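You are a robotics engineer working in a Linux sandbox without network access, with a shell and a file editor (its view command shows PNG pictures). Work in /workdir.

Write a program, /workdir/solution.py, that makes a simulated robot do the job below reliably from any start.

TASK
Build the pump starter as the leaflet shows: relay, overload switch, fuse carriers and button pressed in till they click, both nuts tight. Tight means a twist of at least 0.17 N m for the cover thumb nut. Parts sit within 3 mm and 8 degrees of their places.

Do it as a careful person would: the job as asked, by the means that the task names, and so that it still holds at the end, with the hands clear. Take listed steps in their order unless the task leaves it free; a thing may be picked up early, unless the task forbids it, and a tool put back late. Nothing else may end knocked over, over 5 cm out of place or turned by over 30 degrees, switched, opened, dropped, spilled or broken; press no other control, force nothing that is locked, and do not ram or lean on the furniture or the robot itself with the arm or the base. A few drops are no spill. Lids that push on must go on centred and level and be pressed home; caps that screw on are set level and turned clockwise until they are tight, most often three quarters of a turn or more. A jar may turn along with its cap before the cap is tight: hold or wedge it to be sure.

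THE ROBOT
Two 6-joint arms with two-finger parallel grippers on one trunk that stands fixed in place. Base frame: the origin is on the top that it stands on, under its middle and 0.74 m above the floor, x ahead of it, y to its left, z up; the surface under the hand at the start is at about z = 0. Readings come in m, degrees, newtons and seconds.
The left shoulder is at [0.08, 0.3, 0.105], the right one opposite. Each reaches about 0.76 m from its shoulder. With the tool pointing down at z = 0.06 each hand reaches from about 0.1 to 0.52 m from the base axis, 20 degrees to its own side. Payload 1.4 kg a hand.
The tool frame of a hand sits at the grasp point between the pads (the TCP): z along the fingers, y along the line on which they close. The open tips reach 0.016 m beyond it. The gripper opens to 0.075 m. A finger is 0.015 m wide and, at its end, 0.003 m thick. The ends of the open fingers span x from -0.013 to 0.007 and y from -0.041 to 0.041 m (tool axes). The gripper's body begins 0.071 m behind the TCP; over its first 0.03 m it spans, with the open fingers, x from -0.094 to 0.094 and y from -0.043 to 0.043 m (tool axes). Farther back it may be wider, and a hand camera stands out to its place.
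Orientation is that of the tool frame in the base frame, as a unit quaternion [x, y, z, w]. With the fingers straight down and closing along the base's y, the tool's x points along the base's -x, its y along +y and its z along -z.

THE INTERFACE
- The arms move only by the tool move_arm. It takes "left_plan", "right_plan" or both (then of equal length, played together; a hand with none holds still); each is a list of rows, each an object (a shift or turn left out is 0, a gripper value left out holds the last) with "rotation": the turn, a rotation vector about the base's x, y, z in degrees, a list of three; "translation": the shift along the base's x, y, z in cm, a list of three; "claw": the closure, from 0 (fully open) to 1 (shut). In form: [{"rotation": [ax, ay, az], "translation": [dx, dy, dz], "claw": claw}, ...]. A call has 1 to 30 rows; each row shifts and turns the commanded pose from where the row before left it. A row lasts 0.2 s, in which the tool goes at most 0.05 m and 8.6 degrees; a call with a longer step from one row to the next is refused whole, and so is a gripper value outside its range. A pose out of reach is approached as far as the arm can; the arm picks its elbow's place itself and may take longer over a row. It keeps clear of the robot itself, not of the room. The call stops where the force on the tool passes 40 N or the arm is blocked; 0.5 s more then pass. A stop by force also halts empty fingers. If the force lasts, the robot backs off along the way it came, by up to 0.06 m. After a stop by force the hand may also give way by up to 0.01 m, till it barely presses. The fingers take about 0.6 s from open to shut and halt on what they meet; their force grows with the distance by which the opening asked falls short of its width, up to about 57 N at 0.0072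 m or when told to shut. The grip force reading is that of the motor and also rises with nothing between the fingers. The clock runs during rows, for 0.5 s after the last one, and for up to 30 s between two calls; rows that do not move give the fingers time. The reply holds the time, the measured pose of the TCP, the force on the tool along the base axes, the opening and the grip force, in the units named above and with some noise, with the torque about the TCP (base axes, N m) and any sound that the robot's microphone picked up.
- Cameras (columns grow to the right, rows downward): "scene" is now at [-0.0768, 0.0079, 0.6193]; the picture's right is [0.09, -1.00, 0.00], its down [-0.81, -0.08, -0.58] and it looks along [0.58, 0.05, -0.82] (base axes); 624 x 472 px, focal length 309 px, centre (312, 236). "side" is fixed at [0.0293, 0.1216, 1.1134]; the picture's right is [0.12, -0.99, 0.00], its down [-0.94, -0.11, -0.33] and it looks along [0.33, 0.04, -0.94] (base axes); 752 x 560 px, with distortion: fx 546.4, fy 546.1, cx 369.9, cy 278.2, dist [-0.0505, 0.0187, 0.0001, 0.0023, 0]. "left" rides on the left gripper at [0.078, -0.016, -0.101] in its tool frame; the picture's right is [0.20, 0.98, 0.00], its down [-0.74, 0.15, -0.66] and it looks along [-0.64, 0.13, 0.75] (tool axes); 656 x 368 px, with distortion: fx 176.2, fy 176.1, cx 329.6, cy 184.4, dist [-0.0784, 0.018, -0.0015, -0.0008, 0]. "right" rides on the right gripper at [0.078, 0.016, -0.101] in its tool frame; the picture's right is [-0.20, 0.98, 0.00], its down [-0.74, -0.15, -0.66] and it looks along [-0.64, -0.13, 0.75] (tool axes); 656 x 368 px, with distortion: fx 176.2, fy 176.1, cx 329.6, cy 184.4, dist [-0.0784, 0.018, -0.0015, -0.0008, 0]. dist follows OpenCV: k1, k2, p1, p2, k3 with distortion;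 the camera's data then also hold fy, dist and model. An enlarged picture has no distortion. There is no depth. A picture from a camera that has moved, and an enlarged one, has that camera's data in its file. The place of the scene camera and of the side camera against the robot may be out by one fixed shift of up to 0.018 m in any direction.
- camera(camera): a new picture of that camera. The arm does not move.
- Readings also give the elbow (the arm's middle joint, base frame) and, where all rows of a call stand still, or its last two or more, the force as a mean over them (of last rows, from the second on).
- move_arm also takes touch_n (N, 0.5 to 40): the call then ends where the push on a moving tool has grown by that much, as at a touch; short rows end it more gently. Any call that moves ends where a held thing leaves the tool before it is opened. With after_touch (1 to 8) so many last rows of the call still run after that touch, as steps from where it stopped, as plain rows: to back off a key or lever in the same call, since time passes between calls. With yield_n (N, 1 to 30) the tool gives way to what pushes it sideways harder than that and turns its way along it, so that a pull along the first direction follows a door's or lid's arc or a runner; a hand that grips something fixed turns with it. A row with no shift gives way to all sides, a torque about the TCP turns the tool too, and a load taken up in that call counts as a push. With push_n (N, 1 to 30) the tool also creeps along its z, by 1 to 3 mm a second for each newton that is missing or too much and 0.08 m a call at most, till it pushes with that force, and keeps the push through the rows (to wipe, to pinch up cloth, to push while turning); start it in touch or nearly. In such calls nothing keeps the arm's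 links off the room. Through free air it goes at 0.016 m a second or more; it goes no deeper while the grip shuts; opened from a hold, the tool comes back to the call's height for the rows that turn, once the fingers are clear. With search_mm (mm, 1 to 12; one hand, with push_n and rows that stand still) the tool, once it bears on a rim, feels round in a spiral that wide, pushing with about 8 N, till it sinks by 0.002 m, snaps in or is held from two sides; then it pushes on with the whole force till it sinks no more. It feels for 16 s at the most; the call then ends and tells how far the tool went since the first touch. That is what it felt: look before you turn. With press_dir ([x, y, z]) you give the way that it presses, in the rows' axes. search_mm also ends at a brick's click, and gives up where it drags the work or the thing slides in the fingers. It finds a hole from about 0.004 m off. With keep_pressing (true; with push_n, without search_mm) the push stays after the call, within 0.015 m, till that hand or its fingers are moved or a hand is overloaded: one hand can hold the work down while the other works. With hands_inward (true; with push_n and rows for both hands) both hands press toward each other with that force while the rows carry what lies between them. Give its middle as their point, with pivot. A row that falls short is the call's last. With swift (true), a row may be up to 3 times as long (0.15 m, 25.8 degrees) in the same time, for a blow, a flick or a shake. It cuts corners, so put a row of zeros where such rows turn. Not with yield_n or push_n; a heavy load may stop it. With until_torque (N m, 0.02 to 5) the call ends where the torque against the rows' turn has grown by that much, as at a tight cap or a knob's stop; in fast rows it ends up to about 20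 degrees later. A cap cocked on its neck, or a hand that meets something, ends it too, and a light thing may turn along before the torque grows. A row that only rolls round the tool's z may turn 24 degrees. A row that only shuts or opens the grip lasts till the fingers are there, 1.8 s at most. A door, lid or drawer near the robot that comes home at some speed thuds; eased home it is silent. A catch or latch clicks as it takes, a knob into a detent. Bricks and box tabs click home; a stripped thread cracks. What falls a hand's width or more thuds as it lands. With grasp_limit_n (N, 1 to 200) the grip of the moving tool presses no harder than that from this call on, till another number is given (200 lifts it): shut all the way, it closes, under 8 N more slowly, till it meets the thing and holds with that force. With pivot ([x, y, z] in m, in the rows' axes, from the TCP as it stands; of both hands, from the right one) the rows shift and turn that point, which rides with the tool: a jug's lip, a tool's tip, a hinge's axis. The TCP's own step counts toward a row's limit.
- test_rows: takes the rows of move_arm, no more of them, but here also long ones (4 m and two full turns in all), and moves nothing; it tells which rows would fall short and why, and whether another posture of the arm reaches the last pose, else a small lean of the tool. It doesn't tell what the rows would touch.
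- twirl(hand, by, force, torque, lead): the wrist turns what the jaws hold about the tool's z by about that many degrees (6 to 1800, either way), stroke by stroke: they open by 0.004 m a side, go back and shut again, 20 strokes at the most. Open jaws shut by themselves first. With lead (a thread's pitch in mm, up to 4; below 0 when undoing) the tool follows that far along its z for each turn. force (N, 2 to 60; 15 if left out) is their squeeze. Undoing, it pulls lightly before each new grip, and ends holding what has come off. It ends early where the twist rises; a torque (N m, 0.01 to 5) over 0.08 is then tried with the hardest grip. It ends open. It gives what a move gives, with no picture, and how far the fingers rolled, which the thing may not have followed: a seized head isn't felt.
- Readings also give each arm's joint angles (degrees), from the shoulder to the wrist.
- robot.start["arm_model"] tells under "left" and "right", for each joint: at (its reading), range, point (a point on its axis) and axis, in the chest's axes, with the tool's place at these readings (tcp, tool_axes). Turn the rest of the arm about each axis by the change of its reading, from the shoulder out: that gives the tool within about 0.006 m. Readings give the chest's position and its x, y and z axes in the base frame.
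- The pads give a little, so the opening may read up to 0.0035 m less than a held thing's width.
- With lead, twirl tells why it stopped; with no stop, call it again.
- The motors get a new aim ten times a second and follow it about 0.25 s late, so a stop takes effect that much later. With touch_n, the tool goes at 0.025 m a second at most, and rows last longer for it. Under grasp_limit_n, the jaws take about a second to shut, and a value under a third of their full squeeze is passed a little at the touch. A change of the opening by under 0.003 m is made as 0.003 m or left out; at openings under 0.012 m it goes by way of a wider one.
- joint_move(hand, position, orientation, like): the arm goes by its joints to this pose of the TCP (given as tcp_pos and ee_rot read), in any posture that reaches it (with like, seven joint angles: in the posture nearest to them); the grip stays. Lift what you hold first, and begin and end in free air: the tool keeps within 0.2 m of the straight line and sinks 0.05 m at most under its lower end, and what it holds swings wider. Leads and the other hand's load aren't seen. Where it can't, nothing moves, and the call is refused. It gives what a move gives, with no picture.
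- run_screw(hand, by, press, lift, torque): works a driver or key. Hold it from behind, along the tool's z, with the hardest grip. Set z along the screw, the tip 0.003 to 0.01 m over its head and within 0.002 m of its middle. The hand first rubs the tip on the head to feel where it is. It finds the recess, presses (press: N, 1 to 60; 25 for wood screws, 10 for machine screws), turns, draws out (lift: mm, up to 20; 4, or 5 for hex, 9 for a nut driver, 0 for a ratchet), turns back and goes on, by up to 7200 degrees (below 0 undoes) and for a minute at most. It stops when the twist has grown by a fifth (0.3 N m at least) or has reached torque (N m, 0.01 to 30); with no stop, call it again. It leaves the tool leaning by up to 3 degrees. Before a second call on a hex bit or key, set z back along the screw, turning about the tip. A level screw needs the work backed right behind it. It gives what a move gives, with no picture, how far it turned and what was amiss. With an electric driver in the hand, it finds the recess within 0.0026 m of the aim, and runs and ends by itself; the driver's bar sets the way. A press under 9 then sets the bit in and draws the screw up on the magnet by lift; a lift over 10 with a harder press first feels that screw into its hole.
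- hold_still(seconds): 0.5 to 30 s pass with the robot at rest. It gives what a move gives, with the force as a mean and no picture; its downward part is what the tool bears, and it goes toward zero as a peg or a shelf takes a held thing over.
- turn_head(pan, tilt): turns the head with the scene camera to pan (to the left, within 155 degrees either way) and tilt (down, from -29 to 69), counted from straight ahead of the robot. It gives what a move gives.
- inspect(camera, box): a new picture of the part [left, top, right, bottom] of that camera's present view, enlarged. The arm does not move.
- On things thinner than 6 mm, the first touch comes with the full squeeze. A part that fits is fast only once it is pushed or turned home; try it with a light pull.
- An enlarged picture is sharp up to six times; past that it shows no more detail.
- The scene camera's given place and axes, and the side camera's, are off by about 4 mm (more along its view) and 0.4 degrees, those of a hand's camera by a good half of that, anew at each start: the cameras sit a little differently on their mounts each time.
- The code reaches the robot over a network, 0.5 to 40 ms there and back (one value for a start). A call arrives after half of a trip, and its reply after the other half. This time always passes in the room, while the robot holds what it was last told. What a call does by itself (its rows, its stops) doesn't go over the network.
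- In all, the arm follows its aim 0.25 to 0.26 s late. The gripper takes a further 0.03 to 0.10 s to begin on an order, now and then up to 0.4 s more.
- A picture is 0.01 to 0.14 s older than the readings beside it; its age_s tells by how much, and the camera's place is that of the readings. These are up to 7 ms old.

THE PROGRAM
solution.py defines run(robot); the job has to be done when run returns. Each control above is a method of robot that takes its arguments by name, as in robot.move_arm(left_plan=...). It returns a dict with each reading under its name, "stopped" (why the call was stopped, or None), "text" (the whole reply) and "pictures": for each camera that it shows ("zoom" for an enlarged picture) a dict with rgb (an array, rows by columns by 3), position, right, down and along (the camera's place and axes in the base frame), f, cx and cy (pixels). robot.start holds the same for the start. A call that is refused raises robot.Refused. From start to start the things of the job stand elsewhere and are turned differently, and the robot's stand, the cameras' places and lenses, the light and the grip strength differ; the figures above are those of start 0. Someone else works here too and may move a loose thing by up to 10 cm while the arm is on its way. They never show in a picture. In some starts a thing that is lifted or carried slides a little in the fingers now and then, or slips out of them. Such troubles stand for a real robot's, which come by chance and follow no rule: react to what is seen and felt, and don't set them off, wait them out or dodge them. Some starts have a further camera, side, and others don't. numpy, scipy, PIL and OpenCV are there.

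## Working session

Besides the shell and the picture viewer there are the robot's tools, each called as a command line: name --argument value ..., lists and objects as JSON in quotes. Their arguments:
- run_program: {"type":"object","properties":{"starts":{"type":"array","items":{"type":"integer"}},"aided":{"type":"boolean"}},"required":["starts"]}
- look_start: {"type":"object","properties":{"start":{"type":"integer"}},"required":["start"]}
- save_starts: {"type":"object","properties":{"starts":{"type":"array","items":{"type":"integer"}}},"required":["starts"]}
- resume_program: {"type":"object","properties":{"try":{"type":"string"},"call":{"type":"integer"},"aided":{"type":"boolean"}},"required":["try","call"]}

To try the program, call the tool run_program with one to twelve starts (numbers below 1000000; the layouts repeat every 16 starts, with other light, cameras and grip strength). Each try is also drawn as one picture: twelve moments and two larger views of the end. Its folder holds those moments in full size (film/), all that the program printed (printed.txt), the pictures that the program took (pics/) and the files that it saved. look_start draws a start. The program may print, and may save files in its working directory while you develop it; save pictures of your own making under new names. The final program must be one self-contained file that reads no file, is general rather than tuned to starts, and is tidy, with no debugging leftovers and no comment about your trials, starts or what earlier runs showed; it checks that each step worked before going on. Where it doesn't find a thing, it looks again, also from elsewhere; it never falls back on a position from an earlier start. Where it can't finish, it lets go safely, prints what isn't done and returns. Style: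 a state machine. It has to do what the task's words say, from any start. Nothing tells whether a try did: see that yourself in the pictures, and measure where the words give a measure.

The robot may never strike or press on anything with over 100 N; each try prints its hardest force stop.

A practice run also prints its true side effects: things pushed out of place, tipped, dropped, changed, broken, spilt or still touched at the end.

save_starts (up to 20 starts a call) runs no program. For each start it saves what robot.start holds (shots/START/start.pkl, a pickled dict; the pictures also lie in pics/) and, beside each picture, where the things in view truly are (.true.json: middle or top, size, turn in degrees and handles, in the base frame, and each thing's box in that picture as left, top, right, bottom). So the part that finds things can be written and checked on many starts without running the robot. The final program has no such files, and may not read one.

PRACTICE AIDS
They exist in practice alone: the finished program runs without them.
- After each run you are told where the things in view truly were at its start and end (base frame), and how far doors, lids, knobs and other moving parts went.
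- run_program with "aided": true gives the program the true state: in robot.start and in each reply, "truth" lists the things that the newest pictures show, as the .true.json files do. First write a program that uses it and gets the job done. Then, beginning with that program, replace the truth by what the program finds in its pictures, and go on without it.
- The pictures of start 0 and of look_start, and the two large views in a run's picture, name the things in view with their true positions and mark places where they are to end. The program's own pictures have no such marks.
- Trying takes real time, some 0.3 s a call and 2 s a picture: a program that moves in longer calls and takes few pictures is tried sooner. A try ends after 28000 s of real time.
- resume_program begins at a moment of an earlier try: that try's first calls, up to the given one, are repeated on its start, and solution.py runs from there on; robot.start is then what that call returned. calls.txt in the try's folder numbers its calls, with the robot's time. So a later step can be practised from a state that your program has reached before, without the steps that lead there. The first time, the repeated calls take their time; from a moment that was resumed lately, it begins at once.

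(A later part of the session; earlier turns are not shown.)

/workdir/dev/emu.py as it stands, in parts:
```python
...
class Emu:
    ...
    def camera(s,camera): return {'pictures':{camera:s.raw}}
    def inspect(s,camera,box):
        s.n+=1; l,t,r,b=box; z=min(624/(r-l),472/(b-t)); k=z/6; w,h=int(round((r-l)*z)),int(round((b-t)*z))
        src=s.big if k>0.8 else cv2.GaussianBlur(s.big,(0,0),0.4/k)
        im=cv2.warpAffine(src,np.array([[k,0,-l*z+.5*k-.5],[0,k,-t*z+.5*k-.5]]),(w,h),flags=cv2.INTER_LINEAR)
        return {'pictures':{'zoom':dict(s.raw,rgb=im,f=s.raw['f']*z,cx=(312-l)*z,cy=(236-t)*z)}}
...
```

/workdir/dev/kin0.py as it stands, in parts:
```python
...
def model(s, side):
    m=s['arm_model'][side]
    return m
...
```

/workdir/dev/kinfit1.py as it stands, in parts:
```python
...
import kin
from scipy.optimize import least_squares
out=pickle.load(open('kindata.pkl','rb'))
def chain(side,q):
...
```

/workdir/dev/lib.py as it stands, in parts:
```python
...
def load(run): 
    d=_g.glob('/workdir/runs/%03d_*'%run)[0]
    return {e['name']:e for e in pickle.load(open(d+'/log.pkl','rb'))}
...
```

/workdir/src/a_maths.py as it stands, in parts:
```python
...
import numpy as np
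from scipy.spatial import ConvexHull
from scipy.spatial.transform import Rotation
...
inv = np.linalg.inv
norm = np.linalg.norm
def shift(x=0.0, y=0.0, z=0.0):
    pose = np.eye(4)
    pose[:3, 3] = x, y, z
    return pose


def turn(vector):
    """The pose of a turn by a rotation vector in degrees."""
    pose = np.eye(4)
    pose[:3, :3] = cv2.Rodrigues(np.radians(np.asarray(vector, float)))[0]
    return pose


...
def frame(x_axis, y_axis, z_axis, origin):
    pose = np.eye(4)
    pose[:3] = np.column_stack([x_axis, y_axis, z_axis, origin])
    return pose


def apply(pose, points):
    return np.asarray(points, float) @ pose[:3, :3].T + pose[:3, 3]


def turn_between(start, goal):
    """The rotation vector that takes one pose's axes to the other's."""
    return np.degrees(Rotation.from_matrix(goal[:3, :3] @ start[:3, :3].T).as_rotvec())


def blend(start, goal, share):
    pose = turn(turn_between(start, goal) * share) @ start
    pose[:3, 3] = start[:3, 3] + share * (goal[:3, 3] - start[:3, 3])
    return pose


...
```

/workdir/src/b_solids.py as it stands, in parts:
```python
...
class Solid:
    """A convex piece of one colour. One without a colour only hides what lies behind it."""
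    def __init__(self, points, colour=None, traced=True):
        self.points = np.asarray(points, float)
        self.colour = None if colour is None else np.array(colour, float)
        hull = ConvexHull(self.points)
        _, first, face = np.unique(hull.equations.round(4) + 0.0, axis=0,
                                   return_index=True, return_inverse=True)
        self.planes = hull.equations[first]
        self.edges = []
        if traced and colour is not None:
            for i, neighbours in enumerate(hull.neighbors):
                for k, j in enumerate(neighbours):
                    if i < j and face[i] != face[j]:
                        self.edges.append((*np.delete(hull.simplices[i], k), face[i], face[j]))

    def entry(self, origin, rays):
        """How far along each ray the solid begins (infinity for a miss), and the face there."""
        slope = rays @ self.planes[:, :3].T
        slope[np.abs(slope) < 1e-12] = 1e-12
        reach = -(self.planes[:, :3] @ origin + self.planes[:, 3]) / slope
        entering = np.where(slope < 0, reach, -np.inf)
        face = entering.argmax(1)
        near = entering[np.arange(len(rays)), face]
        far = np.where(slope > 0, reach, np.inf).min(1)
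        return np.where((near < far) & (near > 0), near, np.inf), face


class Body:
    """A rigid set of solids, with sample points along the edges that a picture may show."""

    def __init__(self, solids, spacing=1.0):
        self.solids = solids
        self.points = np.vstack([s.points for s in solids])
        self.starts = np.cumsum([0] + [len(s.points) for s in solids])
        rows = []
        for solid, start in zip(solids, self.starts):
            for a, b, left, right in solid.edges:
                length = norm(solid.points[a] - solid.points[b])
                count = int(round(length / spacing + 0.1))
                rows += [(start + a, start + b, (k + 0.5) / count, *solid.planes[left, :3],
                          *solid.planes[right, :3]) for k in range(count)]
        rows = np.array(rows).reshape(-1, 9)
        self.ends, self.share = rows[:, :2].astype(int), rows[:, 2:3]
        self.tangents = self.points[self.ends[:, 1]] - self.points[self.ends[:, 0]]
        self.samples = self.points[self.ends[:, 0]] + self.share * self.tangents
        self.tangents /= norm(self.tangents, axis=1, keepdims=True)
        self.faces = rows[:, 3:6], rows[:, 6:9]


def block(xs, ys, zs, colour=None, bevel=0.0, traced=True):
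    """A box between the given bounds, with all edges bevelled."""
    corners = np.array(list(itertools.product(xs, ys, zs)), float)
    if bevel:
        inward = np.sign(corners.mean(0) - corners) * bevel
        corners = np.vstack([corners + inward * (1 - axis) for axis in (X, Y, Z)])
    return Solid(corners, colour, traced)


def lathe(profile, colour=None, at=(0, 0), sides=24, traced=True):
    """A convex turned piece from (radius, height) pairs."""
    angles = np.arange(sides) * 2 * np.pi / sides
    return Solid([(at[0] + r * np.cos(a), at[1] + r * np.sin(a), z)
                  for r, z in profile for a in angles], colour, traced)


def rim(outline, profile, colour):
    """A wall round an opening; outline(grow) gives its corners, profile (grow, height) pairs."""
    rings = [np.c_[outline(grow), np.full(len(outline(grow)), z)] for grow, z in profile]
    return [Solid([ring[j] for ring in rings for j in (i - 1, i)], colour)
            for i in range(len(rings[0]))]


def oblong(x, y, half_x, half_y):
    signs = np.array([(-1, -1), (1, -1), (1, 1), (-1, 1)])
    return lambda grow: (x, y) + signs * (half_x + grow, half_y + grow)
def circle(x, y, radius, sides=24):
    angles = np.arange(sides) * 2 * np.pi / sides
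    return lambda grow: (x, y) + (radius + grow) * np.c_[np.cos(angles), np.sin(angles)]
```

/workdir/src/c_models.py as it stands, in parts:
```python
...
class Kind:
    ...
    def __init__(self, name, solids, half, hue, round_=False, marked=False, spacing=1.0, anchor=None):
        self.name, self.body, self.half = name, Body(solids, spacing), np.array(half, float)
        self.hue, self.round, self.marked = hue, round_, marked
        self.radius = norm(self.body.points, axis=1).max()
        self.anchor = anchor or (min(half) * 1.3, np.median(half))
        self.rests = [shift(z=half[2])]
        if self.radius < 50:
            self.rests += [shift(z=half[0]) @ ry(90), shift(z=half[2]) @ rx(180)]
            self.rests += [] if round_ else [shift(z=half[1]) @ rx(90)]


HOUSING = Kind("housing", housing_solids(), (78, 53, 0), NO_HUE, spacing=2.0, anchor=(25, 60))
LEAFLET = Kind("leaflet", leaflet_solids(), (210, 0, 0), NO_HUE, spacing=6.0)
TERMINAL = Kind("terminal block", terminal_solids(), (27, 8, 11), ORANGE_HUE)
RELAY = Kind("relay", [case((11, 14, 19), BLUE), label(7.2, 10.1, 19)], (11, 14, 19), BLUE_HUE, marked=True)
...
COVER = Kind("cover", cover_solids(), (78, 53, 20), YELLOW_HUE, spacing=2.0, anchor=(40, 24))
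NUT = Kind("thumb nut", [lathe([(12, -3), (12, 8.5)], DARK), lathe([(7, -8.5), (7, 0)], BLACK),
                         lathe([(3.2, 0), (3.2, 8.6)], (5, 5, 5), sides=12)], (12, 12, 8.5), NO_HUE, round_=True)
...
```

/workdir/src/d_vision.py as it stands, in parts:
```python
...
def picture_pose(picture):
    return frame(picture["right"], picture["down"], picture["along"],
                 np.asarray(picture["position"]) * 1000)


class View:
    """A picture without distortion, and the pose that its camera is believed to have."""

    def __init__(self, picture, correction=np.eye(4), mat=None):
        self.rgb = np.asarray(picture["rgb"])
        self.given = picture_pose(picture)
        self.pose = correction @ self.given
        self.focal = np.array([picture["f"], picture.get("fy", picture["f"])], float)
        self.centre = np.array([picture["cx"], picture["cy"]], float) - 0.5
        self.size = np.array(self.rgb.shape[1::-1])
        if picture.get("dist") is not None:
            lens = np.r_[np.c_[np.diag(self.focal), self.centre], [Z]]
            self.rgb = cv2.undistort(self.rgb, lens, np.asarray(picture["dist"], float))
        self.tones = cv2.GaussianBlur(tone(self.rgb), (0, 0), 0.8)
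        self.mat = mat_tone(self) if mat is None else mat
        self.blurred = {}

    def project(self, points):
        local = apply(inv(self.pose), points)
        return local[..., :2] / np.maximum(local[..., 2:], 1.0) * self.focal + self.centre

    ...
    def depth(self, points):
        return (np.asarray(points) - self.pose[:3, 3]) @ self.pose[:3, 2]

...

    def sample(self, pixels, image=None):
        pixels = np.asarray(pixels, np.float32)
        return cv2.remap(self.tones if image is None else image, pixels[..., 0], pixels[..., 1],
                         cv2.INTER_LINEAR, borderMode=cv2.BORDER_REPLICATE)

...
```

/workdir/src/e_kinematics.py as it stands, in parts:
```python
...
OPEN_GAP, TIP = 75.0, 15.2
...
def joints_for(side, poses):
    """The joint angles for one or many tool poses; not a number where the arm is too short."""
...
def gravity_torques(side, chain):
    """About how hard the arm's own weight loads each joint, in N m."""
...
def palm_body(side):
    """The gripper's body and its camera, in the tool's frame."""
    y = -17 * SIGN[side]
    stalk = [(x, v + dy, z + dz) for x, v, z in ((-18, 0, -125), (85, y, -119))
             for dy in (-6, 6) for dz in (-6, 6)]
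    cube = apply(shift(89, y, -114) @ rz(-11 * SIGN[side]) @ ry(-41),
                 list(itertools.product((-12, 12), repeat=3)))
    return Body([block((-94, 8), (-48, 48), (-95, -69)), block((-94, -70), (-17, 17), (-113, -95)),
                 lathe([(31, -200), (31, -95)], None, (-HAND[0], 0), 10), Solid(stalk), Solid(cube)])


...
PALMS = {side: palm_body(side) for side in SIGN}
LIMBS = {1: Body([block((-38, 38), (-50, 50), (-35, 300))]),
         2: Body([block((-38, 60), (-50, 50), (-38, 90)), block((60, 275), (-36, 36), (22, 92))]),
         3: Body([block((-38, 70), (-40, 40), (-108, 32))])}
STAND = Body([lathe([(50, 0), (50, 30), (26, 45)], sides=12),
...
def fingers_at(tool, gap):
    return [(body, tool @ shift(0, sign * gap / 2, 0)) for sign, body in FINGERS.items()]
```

run_program --starts '[14]'

```text
start 14: the program ran to its end; ended at 119 s after 124 calls; force stops 0; side effects: none; picture: runs/009_start14/film.png
truly, at the start (base frame, m): run capacitor middle [0.466, 0.261, 0.031], turned 163.0 degrees; terminal block middle [0.108, 0.074, 0.011], turned -57.0 degrees; cable grommet middle [0.314, 0.184, 0.011], turned 38.0 degrees; cable grommet middle [0.367, 0.431, 0.011], turned 54.0 degrees; starter cover middle [0.304, -0.196, 0.032], turned -20.0 degrees; start relay middle [0.234, -0.07, 0.011], turned 87.0 degrees; overload switch middle [0.538, 0.267, 0.009], turned -33.0 degrees; fuse carrier middle [0.183, 0.276, 0.007], turned 59.0 degrees; fuse carrier middle [0.451, 0.048, 0.007], turned 167.0 degrees; cover thumb nut middle [0.268, -0.333, 0.009], turned -10.0 degrees; cover thumb nut middle [0.116, -0.003, 0.009], turned -17.0 degrees; stop button middle [0.169, 0.023, 0.008], turned 113.0 degrees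; leaflet middle [0.629, -0.01, 0.133], turned -91.0 degrees
truly, at the end (base frame, m): run capacitor middle [0.466, 0.261, 0.031], turned 163.0 degrees; terminal block middle [0.108, 0.074, 0.011], turned -57.0 degrees; cable grommet middle [0.314, 0.184, 0.011], turned 38.0 degrees; cable grommet middle [0.367, 0.431, 0.011], turned 54.0 degrees; starter cover middle [0.304, -0.196, 0.032], turned -20.0 degrees; start relay middle [0.234, -0.07, 0.011], turned 87.0 degrees; overload switch middle [0.538, 0.267, 0.009], turned -33.0 degrees; fuse carrier middle [0.183, 0.276, 0.007], turned 59.0 degrees; fuse carrier middle [0.451, 0.048, 0.007], turned 167.0 degrees; cover thumb nut middle [0.268, -0.333, 0.009], turned -10.0 degrees; cover thumb nut middle [0.116, -0.003, 0.009], turned -17.0 degrees; stop button middle [0.169, 0.023, 0.008], turned 113.0 degrees
```

```bash
cd /workdir; head -c 2600 runs/009_start14/printed.txt; cd dev; cat > fric0.py <<'E'
from lib import *
L=pickle.load(open('/workdir/runs/009_start14/log.pkl','rb'))[6:]
W,H=330,200; im=np.full((H*4,W*3,3),255,np.uint8)
for a,s in enumerate(SIGN):
    C=np.array([joints_for(s,e['cmd'][s]) for e in L]); R=np.array([joints_for(s,e['read'][s]) for e in L]); still=np.array([e['still']>0 for e in L])
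    err=C-R; dR=np.diff(R,axis=0,prepend=R[:1]); dC=np.diff(C,axis=0,prepend=C[:1])
    print(s,'creep in still calls',np.abs(dR[still]).mean(0),'mean err',err.mean(0),err.std(0))
    for j in range(6):
        o=np.array([(j%3)*W+W//2,(2*a+j//3)*H+H//2]); cv2.line(im,(o[0]-150,o[1]),(o[0]+150,o[1]),(200,200,200)); cv2.line(im,(o[0],o[1]-90),(o[0],o[1]+90),(200,200,200))
        for k in range(1,len(L)):
            x=np.arcsinh(dR[k,j]*5)*40; y=(err[k,j]-err[:,j].mean())*130
            cv2.circle(im,(int(o[0]+x),int(o[1]-y)),2,(0,0,255) if still[k] else (255,0,0),-1)
cv2.imwrite('/tmp/a.png',im)
E
python3 fric0.py
```

```text
{'left': array([ 0.4 , 25.7 , 76.45, 79.91, 89.87,  0.63]), 'right': array([ 0.46, 26.52, 73.78, 81.65, 89.77, -0.46])} [0.4, 25.7, 0.0, 76.4, 79.9, 89.9, 0.5]
(373, 656, 3) 397.5 [0.18 0.51 0.26] [ 0.24  0.68 -0.69]
(373, 656, 3) 401.6
(472, 624, 3) 1809.2
{'stopped': None, 'text': 'time: 118.8\nleft_tcp_pos: [0.2105, 0.5971, 0.1633]\nleft_ee_rot: [-0.495, 0.868, 0.027, 0.037]\nleft_force: [-0.1, 1.5, 1.0]\nleft_mean force: [0.23, 1.21, 1.31]\nleft_wrist_torque: [-0.07, 0.0, 0.06]\nleft_finger_gap: 0.0751\nleft_finger_force: 0.1\nleft_joint angles: [-62.6, 19.6, 0.0, 72.1, 83.1, 90.3, -3.2]\nleft_elbow: [0.11, 0.3961, 0.354]\nright_tcp_pos: [0.2208, -0.5942, 0.161]\nright_ee_rot: [0.476, 0.877, -0.027, 0.057]\nright_force: [-0.7, 0.1, -0.2]\nright_mean force: [-0.41, -0.05, -0.49]\nright_wrist_torque: [-0.06, 0.0, 0.0]\nright_finger_gap: 0.0751\nright_finger_force: 0.0\nright_joint angles: [-61.3, 17.9, 0.0, 74.7, 80.2, 89.1, -4.2]\nright_elbow: [0.1088, -0.3889, 0.3559]\nchest position: [0.0001, -0.0002, 0.1049]\nchest axes: [[1.0, 0.0, 0.0], [0.0, 1.0, 0.0], [0.0, 0.0, 1.0]]\nhead pan, tilt: [8.0, 53.9]', 'time': 118.8, 'left_tcp_pos': [0.2105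, 0.5971, 0.1633], 'left_ee_rot': [-0.495, 0.868, 0.027, 0.037], 'left_force': [-0.1, 1.5, 1.0], 'left_mean force': [0.23, 1.21, 1.31], 'left_wrist_torque': [-0.07, 0.0, 0.06], 'left_finger_gap': 0.0751, 'left_finger_force': 0.1, 'left_joint angles': [-62.6, 19.6, 0.0, 72.1, 83.1, 90.3, -3.2], 'left_elbow': [0.11, 0.3961, 0.354], 'right_tcp_pos': [0.2208, -0.5942, 0.161], 'right_ee_rot': [0.476, 0.877, -0.027, 0.057], 'right_force': [-0.7, 0.1, -0.2], 'right_mean force': [-0.41, -0.05, -0.49], 'right_wrist_torque': [-0.06, 0.0, 0.0], 'right_finger_gap': 0.0751, 'right_finger_force': 0.0, 'right_joint angles': [-61.3, 17.9, 0.0, 74.7, 80.2, 89.1, -4.2], 'right_elbow': [0.1088, -0.3889, 0.3559], 'chest position': [0.0001, -0.0002, 0.1049], 'chest axes': [[1.0, 0.0, 0.0], [0.0, 1.0, 0.0], [0.0, 0.0, 1.0]], 'head pan, tilt': [8.0, 53.9], 'pictures': {}}
                                                                                                                                                                                                                                                                                                                                                                                                                                                                                                                                                                                              left creep in still calls [0.05 0.03 0.06 0.05 0.02 0.03] mean err [ 0.01  0.04 -0.06  0.14 -0.03 -0.04] [0.2  0.24 0.34 0.25 0.25 0.24]
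right creep in still calls [0.06 0.06 0.08 0.05 0.05 0.04] mean err [-0.01  0.3  -1.14  1.03  0.11 -0.15] [0.16 0.32 0.61 0.62 0.19 0.19]
```

View /tmp/a.png

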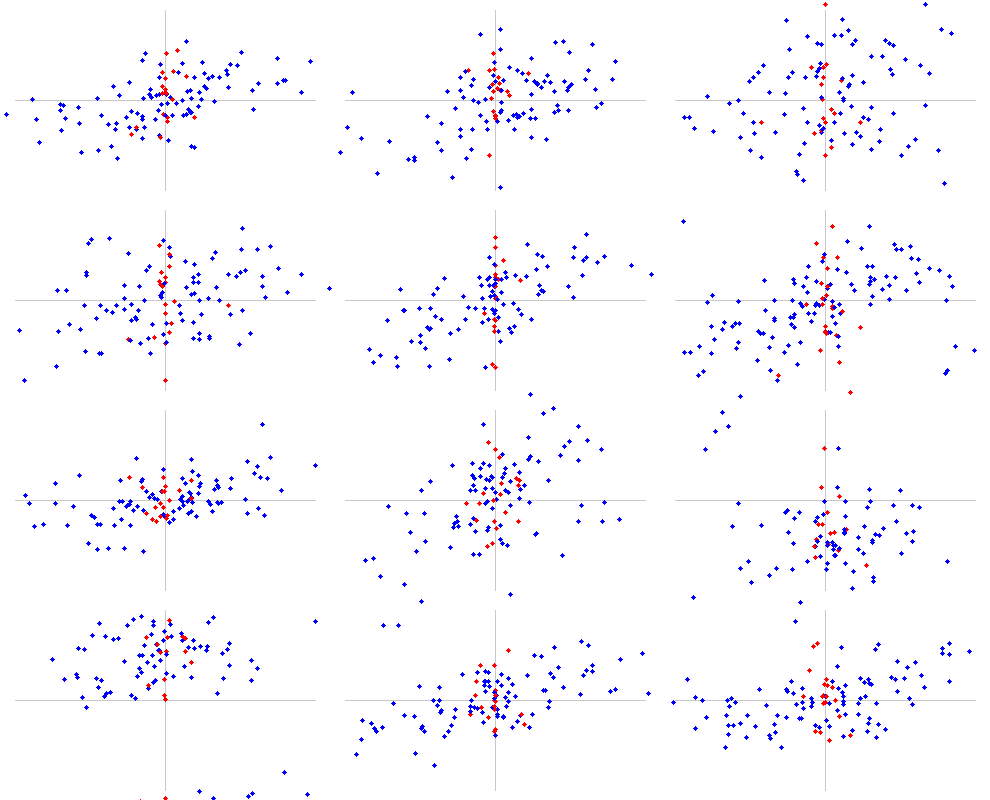

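```bash
cd /workdir/dev; python3 - <<'E'
from lib import *
L=pickle.load(open('/workdir/runs/009_start14/log.pkl','rb'))[6:]
for s in SIGN:
    C=np.array([joints_for(s,e['cmd'][s]) for e in L]); R=np.array([joints_for(s,e['read'][s]) for e in L]); err=C-R; dC=np.diff(C,axis=0,prepend=C[:1]); dR=np.diff(R,axis=0,prepend=R[:1])
    E=np.array([e['cmd'][s][:3,3]-e['read'][s][:3,3] for e in L])
    print(s,'cart err std',E[:30].std(0),E[30:78].std(0),E[78:].std(0),'mean',E[:30].mean(0),E[30:78].mean(0),E[78:].mean(0))
    if s=='left':
        for k in range(78,104): print('S' if L[k]['still'] else ' ',dC[k,:3],dR[k,:3],err[k,:3],E[k])
E
```

```text
left cart err std [1.03 0.96 1.96] [1.12 0.94 1.4 ] [0.66 0.65 0.83] mean [ 0.05 -0.32  0.22] [-0.14 -0.35  0.07] [-0.03 -0.49 -0.21]
  [-0.    0.25 -0.01] [ 0.02  0.03 -0.02] [-0.31 -0.06  0.23] [-1.34 -1.52 -0.55]
S [0. 0. 0.] [-0.02 -0.01  0.01] [-0.28 -0.05  0.22] [-1.24 -1.52 -0.55]
  [0.04 0.23 0.3 ] [-0.12  0.21  0.09] [-0.12 -0.03  0.44] [-0.53 -0.64 -1.63]
  [0.17 0.07 0.05] [0.14 0.13 0.05] [-0.09 -0.09  0.44] [-0.01 -0.39 -1.37]
  [-0.11  0.01 -0.07] [-0.05 -0.19  0.79] [-0.14  0.11 -0.42] [-0.17  0.08  1.13]
  [0.07 0.02 0.06] [ 0.04  0.24 -0.51] [-0.11 -0.1   0.15] [-0.14  0.14 -0.11]
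  [-0.15  0.21  0.02] [-0.12 -0.03  0.13] [-0.14  0.14  0.04] [-0.84 -0.08 -0.89]
S [0. 0. 0.] [ 0.01  0.01 -0.02] [-0.16  0.13  0.06] [-0.94 -0.08 -0.89]
  [ 0.17  0.2  -0.03] [ 0.11 -0.    0.14] [-0.1   0.33 -0.11] [-0.5  -0.11 -1.28]
  [ 0.14  0.09 -0.07] [0.06 0.26 0.05] [-0.02  0.16 -0.23] [0.13 0.24 0.06]
  [ 0.07 -0.11  0.1 ] [0.03 0.03 0.2 ] [ 0.02  0.02 -0.34] [ 0.41 -0.83  1.35]
  [-0.08  0.35  0.09] [-0.2   0.08  0.15] [ 0.14  0.29 -0.4 ] [ 1.28 -0.09  0.09]
  [-0.14  0.1  -0.1 ] [-0.04 -0.01 -0.11] [ 0.04  0.39 -0.39] [ 0.32  0.65 -0.52]
S [0. 0. 0.] [ 0.04 -0.01  0.03] [ 0.01  0.4  -0.42] [ 0.12  0.75 -0.42]
  [-0.01 -0.17  0.01] [ 0.01  0.04 -0.24] [-0.02  0.19 -0.17] [ 0.38  0.02 -0.32]
  [-0.03  0.28  0.01] [-0.02 -0.07  0.29] [-0.02  0.55 -0.44] [ 0.05 -0.11 -1.03]
  [0.05 0.06 0.14] [-0.03  0.03 -0.01] [ 0.05  0.58 -0.28] [ 0.54  0.55 -1.95]
  [ 0.17 -0.   -0.28] [ 0.21  0.61 -0.65] [ 0.01 -0.04  0.09] [-0.02  0.44 -0.19]
  [-0.04 -0.11  0.12] [-0.08 -0.07  0.09] [ 0.05 -0.08  0.11] [-0.42 -0.49  0.01]
S [0. 0. 0.] [-0.01  0.   -0.01] [ 0.06 -0.08  0.12] [-0.42 -0.49  0.01]
  [-0.16 -0.14  0.16] [-0.11 -0.04  0.15] [ 0.02 -0.19  0.13] [-0.92 -1.01  0.59]
  [ 0.2   0.15 -0.  ] [ 0.14  0.21 -0.2 ] [ 0.08 -0.25  0.33] [ 0.05 -0.79  0.  ]
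  [-0.33 -0.   -0.03] [-0.15 -0.23  0.22] [-0.1  -0.02  0.08] [-0.68  0.   -0.16]
  [-0.01  0.11 -0.1 ] [-0.03  0.15 -0.18] [-0.07 -0.07  0.15] [-0.45 -0.32 -0.25]
  [ 0.42 -0.01  0.02] [ 0.24 -0.11  0.29] [ 0.1   0.04 -0.11] [ 0.77 -1.11  0.32]
S [0. 0. 0.] [-0.01 -0.02  0.05] [ 0.11  0.05 -0.16] [ 0.87 -1.11  0.42]
right cart err std [1.09 1.16 1.97] [0.98 1.05 1.47] [0.49 0.58 0.72] mean [ 0.22 -0.46  0.71] [-0.9  -0.13  3.92] [-0.66  0.53  4.44]
```

```bash
cd /workdir
cat > src/g_robot.py <<'E'
# --------------------------------------------------------------------------------------------
# Cameras and arms
# --------------------------------------------------------------------------------------------


class Setback(Exception):
    """Something didn't go as planned, and the job has to take stock again."""


class Camera:
    """A camera whose believed pose, self.pose, is kept up to date by locate()."""

    def __init__(self, robot, name):
        self.robot, self.name = robot, name
        self.lens = robot.camera(camera=name)["pictures"][name]
        self.mat = View(self.lens).mat

    def picture(self):
        view = View(self.robot.camera(camera=self.name)["pictures"][self.name])
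        view.pose = self.locate(view.given)
        return view

    def pixels(self, points):
        """Where points are in the whole picture, and that picture's size."""
        local = apply(inv(self.pose), points)
        flat = local[:, :2] / np.maximum(local[:, 2:], 20)
        square = np.minimum((flat ** 2).sum(1, keepdims=True), 3)
        k1, k2 = self.lens.get("dist", (0, 0))[:2]
        pixels = flat * (1 + k1 * square + k2 * square ** 2) * self.lens["f"] + (self.lens["cx"], self.lens["cy"])
        return pixels, np.array(np.shape(self.lens["rgb"])[1::-1])

    def close_up(self, points, margin):
        """An enlarged picture of these points and a margin round them."""
        points = np.reshape(points, (-1, 3))
        pixels, size = self.pixels(np.vstack([points + side * margin * self.pose[:3, axis]
                                              for side in (-1, 1) for axis in (0, 1)]))
        low, high = np.clip(pixels.min(0), 0, size), np.clip(pixels.max(0), 0, size)
        half = size / 2 * np.clip(((high - low) / size).max(), 1 / 6, 1)
        middle = np.clip((low + high) / 2, half, size - half)
        box = [int(round(edge)) for edge in (*(middle - half), *(middle + half))]
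        view = View(self.robot.inspect(camera=self.name, box=box)["pictures"]["zoom"], self.mat)
        view.pose = self.locate(view.given)
        return view


class Head(Camera):
    """The scene camera. It is set right by the housing, which stands level on the mat."""

    def __init__(self, robot):
        super().__init__(robot, "scene")
        self.correction = np.eye(4)
        self.home = self.aim = tuple(robot.start["head pan, tilt"])
        self.locate(picture_pose(self.lens))

    def locate(self, given):
        self.given, self.pose = given, self.correction @ given
        return self.pose

    def correct(self, seen, true):
        self.correction = true @ inv(seen) @ self.correction
        self.locate(self.given)

    def face(self, pan, tilt):
        if (pan, tilt) != self.aim:
            self.robot.turn_head(pan=pan, tilt=tilt)
            self.aim = pan, tilt
            self.picture()


class Calibration:
    """How an arm's true pose differs from its readings, learnt from sightings of the housing.

    The rows of the errors: the base's pose, the joints' zeros, their gains, their give under
    gravity, their play, and the tool's pose on the wrist.
    """
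    USUAL = np.array([[0] * 6, [0] * 6, [0] * 6, [0, 0.1, 0.1, 0, 0.1, 0],
                      [-0.15, -0.03, -0.03, -0.06, -0.1, -0.17], [0] * 6])
    DOUBT = np.array([[12, 12, 5, 0.5, 0.5, 0.3], [1, 2, 2.5, 3, 3, 4], [0.3] * 6,
                      [0.01, 0.15, 0.25, 0.5, 0.6, 0.01], [0.05] * 6, [1.5, 1.5, 1.5, 0.3, 0.3, 0.3]])
    MIDDLE = np.array([20, 20, 90, 70, 90, 0])

    def __init__(self, side):
        self.side, self.sightings = side, []
        self.set_errors(self.USUAL)

    def set_errors(self, errors):
        self.errors = errors
        self.base, self.end = (shift(*row[:3]) @ turn(row[3:]) for row in errors[[0, 5]])

    def twist(self, joints, play):
        """How far each joint truly is from its reading."""
        _, zero, gain, give, slack, _ = self.errors
        torques = gravity_torques(self.side, links(self.side, joints))
        return zero + gain * (joints - self.MIDDLE) / 60 + give * torques + slack * play

    def links(self, joints, play=0):
        chain = [self.base @ link for link in links(self.side, joints + self.twist(joints, play))]
        return chain[:-1] + [chain[-1] @ self.end]

    def joints_for(self, tools, play=0):
        """The readings at which the tool truly has these poses."""
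        true = joints_for(self.side, inv(self.base) @ tools @ inv(self.end))
        return true - self.twist(true - self.twist(true, play), play)

    def learn(self, joints, play, in_tool, true, doubts):
        """Takes in that a thing at a true pose was seen at a pose in the tool's frame."""
        self.sightings.append((joints, play, in_tool, true, doubts))
        joints, play, in_tool, true, doubts = map(np.array, zip(*self.sightings))

        def misfit(scaled):
            self.set_errors(self.USUAL + self.DOUBT * scaled.reshape(6, 6))
            seen = self.links(joints, play)[-1] @ in_tool
            twist = np.degrees(np.cross(true[:, :3, :3], seen[:, :3, :3], axis=1).sum(2) / 2)
            return np.r_[(np.c_[seen[:, :3, 3] - true[:, :3, 3], twist] / doubts).ravel(), scaled]

        start = ((self.errors - self.USUAL) / self.DOUBT).ravel()
        misfit(least_squares(misfit, start, loss="soft_l1", f_scale=2.0, ftol=1e-4).x)


class Arm(Camera):
    """One arm with its camera. Its poses are true ones, as far as they are known."""
    PLAY = 0.15

    def __init__(self, robot, side):
        super().__init__(robot, side)
        self.side, self.model, self.local = side, Calibration(side), np.eye(4)
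        self.held, self.grip = None, None
        self.slack = np.zeros(6)
        self.given_mount = self.mount = inv(self.reading_in(robot.start)) @ picture_pose(self.lens)
        self.take(robot.start)

    def reading_in(self, reply):
        reading = shift(*np.array(reply[self.side + "_tcp_pos"]) * 1000)
        reading[:3, :3] = Rotation.from_quat(reply[self.side + "_ee_rot"]).as_matrix()
        return reading

    def take(self, reply):
        """Takes in the readings of a reply."""
        self.gap = reply[self.side + "_finger_gap"] * 1000
        self.force = np.array(reply[self.side + "_force"])
        self.joints = np.delete(np.array(reply[self.side + "_joint angles"], float), 2)
        self.locate(self.reading_in(reply) @ self.given_mount)

    def locate(self, given):
        self.reading = given @ inv(self.given_mount)
        finer = joints_for(self.side, self.reading)
        if np.abs(finer - self.joints).max() < 2:
            self.joints = finer
        self.slack = np.clip(self.slack, self.joints - self.PLAY, self.joints + self.PLAY)
        self.play = (self.joints - self.slack) / self.PLAY
        self.tool = self.local @ self.model.links(self.joints, self.play)[-1]
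        self.pose = self.tool @ self.mount
        return self.pose

    def correct(self, seen, true, learn=False):
        """Sets the believed pose right, so that what was seen at one pose is at the other."""
        in_tool = inv(self.tool) @ seen
        if learn:
            self.model.learn(self.joints, self.play, in_tool, true, (0.8, 0.8, 0.8, 0.2, 0.2, 0.2))
        self.local = true @ inv(self.model.links(self.joints, self.play)[-1] @ in_tool)
        self.locate(self.reading @ self.given_mount)

    def joints_for(self, tools, play=0):
        return self.model.joints_for(inv(self.local) @ tools, play)

    def hand(self, tool, gap):
        """The hand's pieces, each a body with its pose."""
        return fingers_at(tool, gap) + [(PALMS[self.side], tool)]

    def pieces(self, joints, gap):
        chain = [self.local @ link for link in self.model.links(joints)]
        load = [(self.held.kind.body, chain[-1] @ self.grip)] if self.held else []
        return self.hand(chain[-1], gap) + load + [(limb, chain[i]) for i, limb in LIMBS.items()]

    def send(self, rows, **options):
        """Plays rows until they end or are stopped; gives the last reply."""
        for first in range(0, len(rows), 30):
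            reply = self.robot.move_arm(**{self.side + "_plan": rows[first:first + 30]}, **options)
            self.take(reply)
            if reply["stopped"]:
                break
        return reply

    def rows(self, path, stride):
        """The rows that lead from where the arm is through a list of joint readings."""
        rows, last = [], self.reading
        for joints in path:
            if not np.isfinite(joints).all():
                raise Setback("a pose is out of reach")
            pose = links(self.side, joints)[-1]
            step, twist = pose[:3, 3] - last[:3, 3], turn_between(last, pose)
            count = int(max(norm(step) / stride, norm(twist) / 8.3)) + 1
            rows += [{"translation": (step / count / 10).tolist(), "rotation": (twist / count).tolist()}] * count
            last = pose
        for joints in path[:-1]:
            self.slack = np.clip(self.slack, joints - self.PLAY, joints + self.PLAY)
        return rows

    def line(self, goal):
        """Joint readings along the straight way to a pose."""
        count = int(max(norm(goal[:3, 3] - self.tool[:3, 3]) / 20, norm(turn_between(self.tool, goal)) / 7)) + 1
        tools = np.array([blend(self.tool, goal, (k + 1) / count) for k in range(count)])
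        ahead = self.joints_for(tools)
        return self.joints_for(tools, np.clip((ahead - self.slack) / self.PLAY, -1, 1))

    def follow(self, path, stride=20):
        """Goes through joint readings in free air."""
        stopped = self.send(self.rows(path, stride))["stopped"]
        if stopped:
            raise Setback(f"the {self.side} arm was stopped: {stopped}")

    def move(self, goal, stride=20, within=None):
        """Goes straight to a pose, and goes on correcting until it is within so many mm."""
        self.follow(self.line(goal), stride)
        for _ in range(4 if within else 0):
            if norm(goal[:3, 3] - self.tool[:3, 3]) < within and norm(turn_between(self.tool, goal)) < 0.8:
                break
            self.follow(self.line(blend(self.tool, goal, 0.75)))

    def open(self, gap):
        self.send([{"claw": float(np.clip(1 - gap / OPEN_GAP, 0, 1))}], grasp_limit_n=200)

    def squeeze(self, force):
        self.send([{"claw": 1.0}], grasp_limit_n=force)
E
python3 - <<'E'
s=open('/workdir/src/d_vision.py').read()
s=s.replace("def __init__(self, picture, correction=np.eye(4), mat=None):","def __init__(self, picture, mat=None):").replace('''        self.given = picture_pose(picture)
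        self.pose = correction @ self.given
''','''        self.given = self.pose = picture_pose(picture)
''')
s=s.replace('''    def sample(self, pixels''','''    def among(self, scene):
        """Those of a scene's (body, pose) that may be in the picture."""
        def inside(body, pose):
            points = apply(pose, body.points)
            pixels = self.project(points)
            return self.depth(points).max() > 0 and (pixels.max(0) > 0).all() and (pixels.min(0) < self.size).all()

        return [piece for piece in scene if inside(*piece)]

    def sample(self, pixels''')
open('/workdir/src/d_vision.py','w').write(s)
s=open('/workdir/src/a_maths.py').read()
s=s.replace("from scipy.spatial import ConvexHull","from scipy.optimize import least_squares\nfrom scipy.spatial import ConvexHull")
open('/workdir/src/a_maths.py','w').write(s)
s=open('/workdir/src/b_solids.py').read()
s=s.replace("        self.planes = hull.equations[first]\n","        self.planes, self.triangles = hull.equations[first], self.points[hull.simplices]\n")
s=s.replace('''    def entry(self, origin, rays):''','''    def distance(self, points):
        """A lower bound of each point's distance from the solid; negative inside."""
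        return (points @ self.planes[:, :3].T + self.planes[:, 3]).max(1)

    def entry(self, origin, rays):''')
s=s.replace('''    def __init__(self, solids, spacing=1.0):
        self.solids = solids
        self.points = np.vstack([s.points for s in solids])
''','''    def __init__(self, solids, spacing=1.0, berth=0.0):
        self.solids, self.berth = solids, berth
        self.points = np.vstack([s.points for s in solids])
        self.low, self.high = self.points.min(0), self.points.max(0)
''')
s=s.replace('''    """A rigid set of solids, with sample points along the edges that a picture may show."""
''','''    """A rigid set of solids, with sample points along the edges that a picture may show.

    berth is the room that it needs beyond its own size when it moves.
    """
''')
s=s.replace('''        self.faces = rows[:, 3:6], rows[:, 6:9]
''','''        self.faces = rows[:, 3:6], rows[:, 6:9]

    def cloud(self, spacing):
        """Points about that far apart all over the outside."""
        points = [self.points]
        for a, b, c in np.vstack([solid.triangles for solid in self.solids]):
            counts = [int(norm(side) / spacing * 1.5) + 2 for side in (b - a, c - a)]
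            u, v = np.array(list(itertools.product(*(np.linspace(0, 1, n) for n in counts)))).T
            points.append((a + np.outer(u, b - a) + np.outer(v, c - a))[u + v < 1.001])
        points = np.vstack(points)
        points = points[np.all([solid.distance(points) > -0.2 for solid in self.solids], 0)]
        points = points[np.argsort(-points[:, 2], kind="stable")]
        return points[np.unique(np.floor(points / spacing), axis=0, return_index=True)[1]]


def clearance(pieces, cloud, enough=40.0):
    """The least room, up to enough, that moving (body, pose) pieces have from a cloud and the mat."""
    least = enough
    for body, pose in pieces:
        least = min(least, (body.points @ pose[2, :3]).min() + pose[2, 3] - body.berth)
        near = (cloud - pose[:3, 3]) @ pose[:3, :3]
        for axis in range(3):
            near = near[np.abs(near[:, axis] - (body.low[axis] + body.high[axis]) / 2)
                        < (body.high[axis] - body.low[axis]) / 2 + max(least, 0) + body.berth]
        if len(near):
            least = min(least, *(solid.distance(near).min() - body.berth for solid in body.solids))
    return least
''')
open('/workdir/src/b_solids.py','w').write(s)
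s=open('/workdir/src/e_kinematics.py').read()
s=s.replace("Solid(stalk), Solid(cube)])","Solid(stalk), Solid(cube)], berth=3)")
s=s.replace("(-35, 300))]),","(-35, 300))], berth=10),").replace("(22, 92))]),","(22, 92))], berth=10),").replace("(-108, 32))])}","(-108, 32))], berth=8)}")
open('/workdir/src/e_kinematics.py','w').write(s)
s=open('/workdir/src/c_models.py').read()
s=s.replace('''        self.radius = norm(self.body.points, axis=1).max()
''','''        self.radius = norm(self.body.points, axis=1).max()
        self.cloud = self.body.cloud(2.5 * spacing + 0.5)
''')
open('/workdir/src/c_models.py','w').write(s)
E
cd dev; python3 - <<'E'
import time; t=time.time()
from lib import *
print(time.time()-t,[(k.name,len(k.cloud)) for k in (HOUSING,LEAFLET,COVER,RELAY,NUT,TERMINAL)])
E
```

```text
1.516904592514038 [('housing', 3806), ('leaflet', 860), ('cover', 1867), ('relay', 544), ('thumb nut', 219), ('terminal block', 504)]
```

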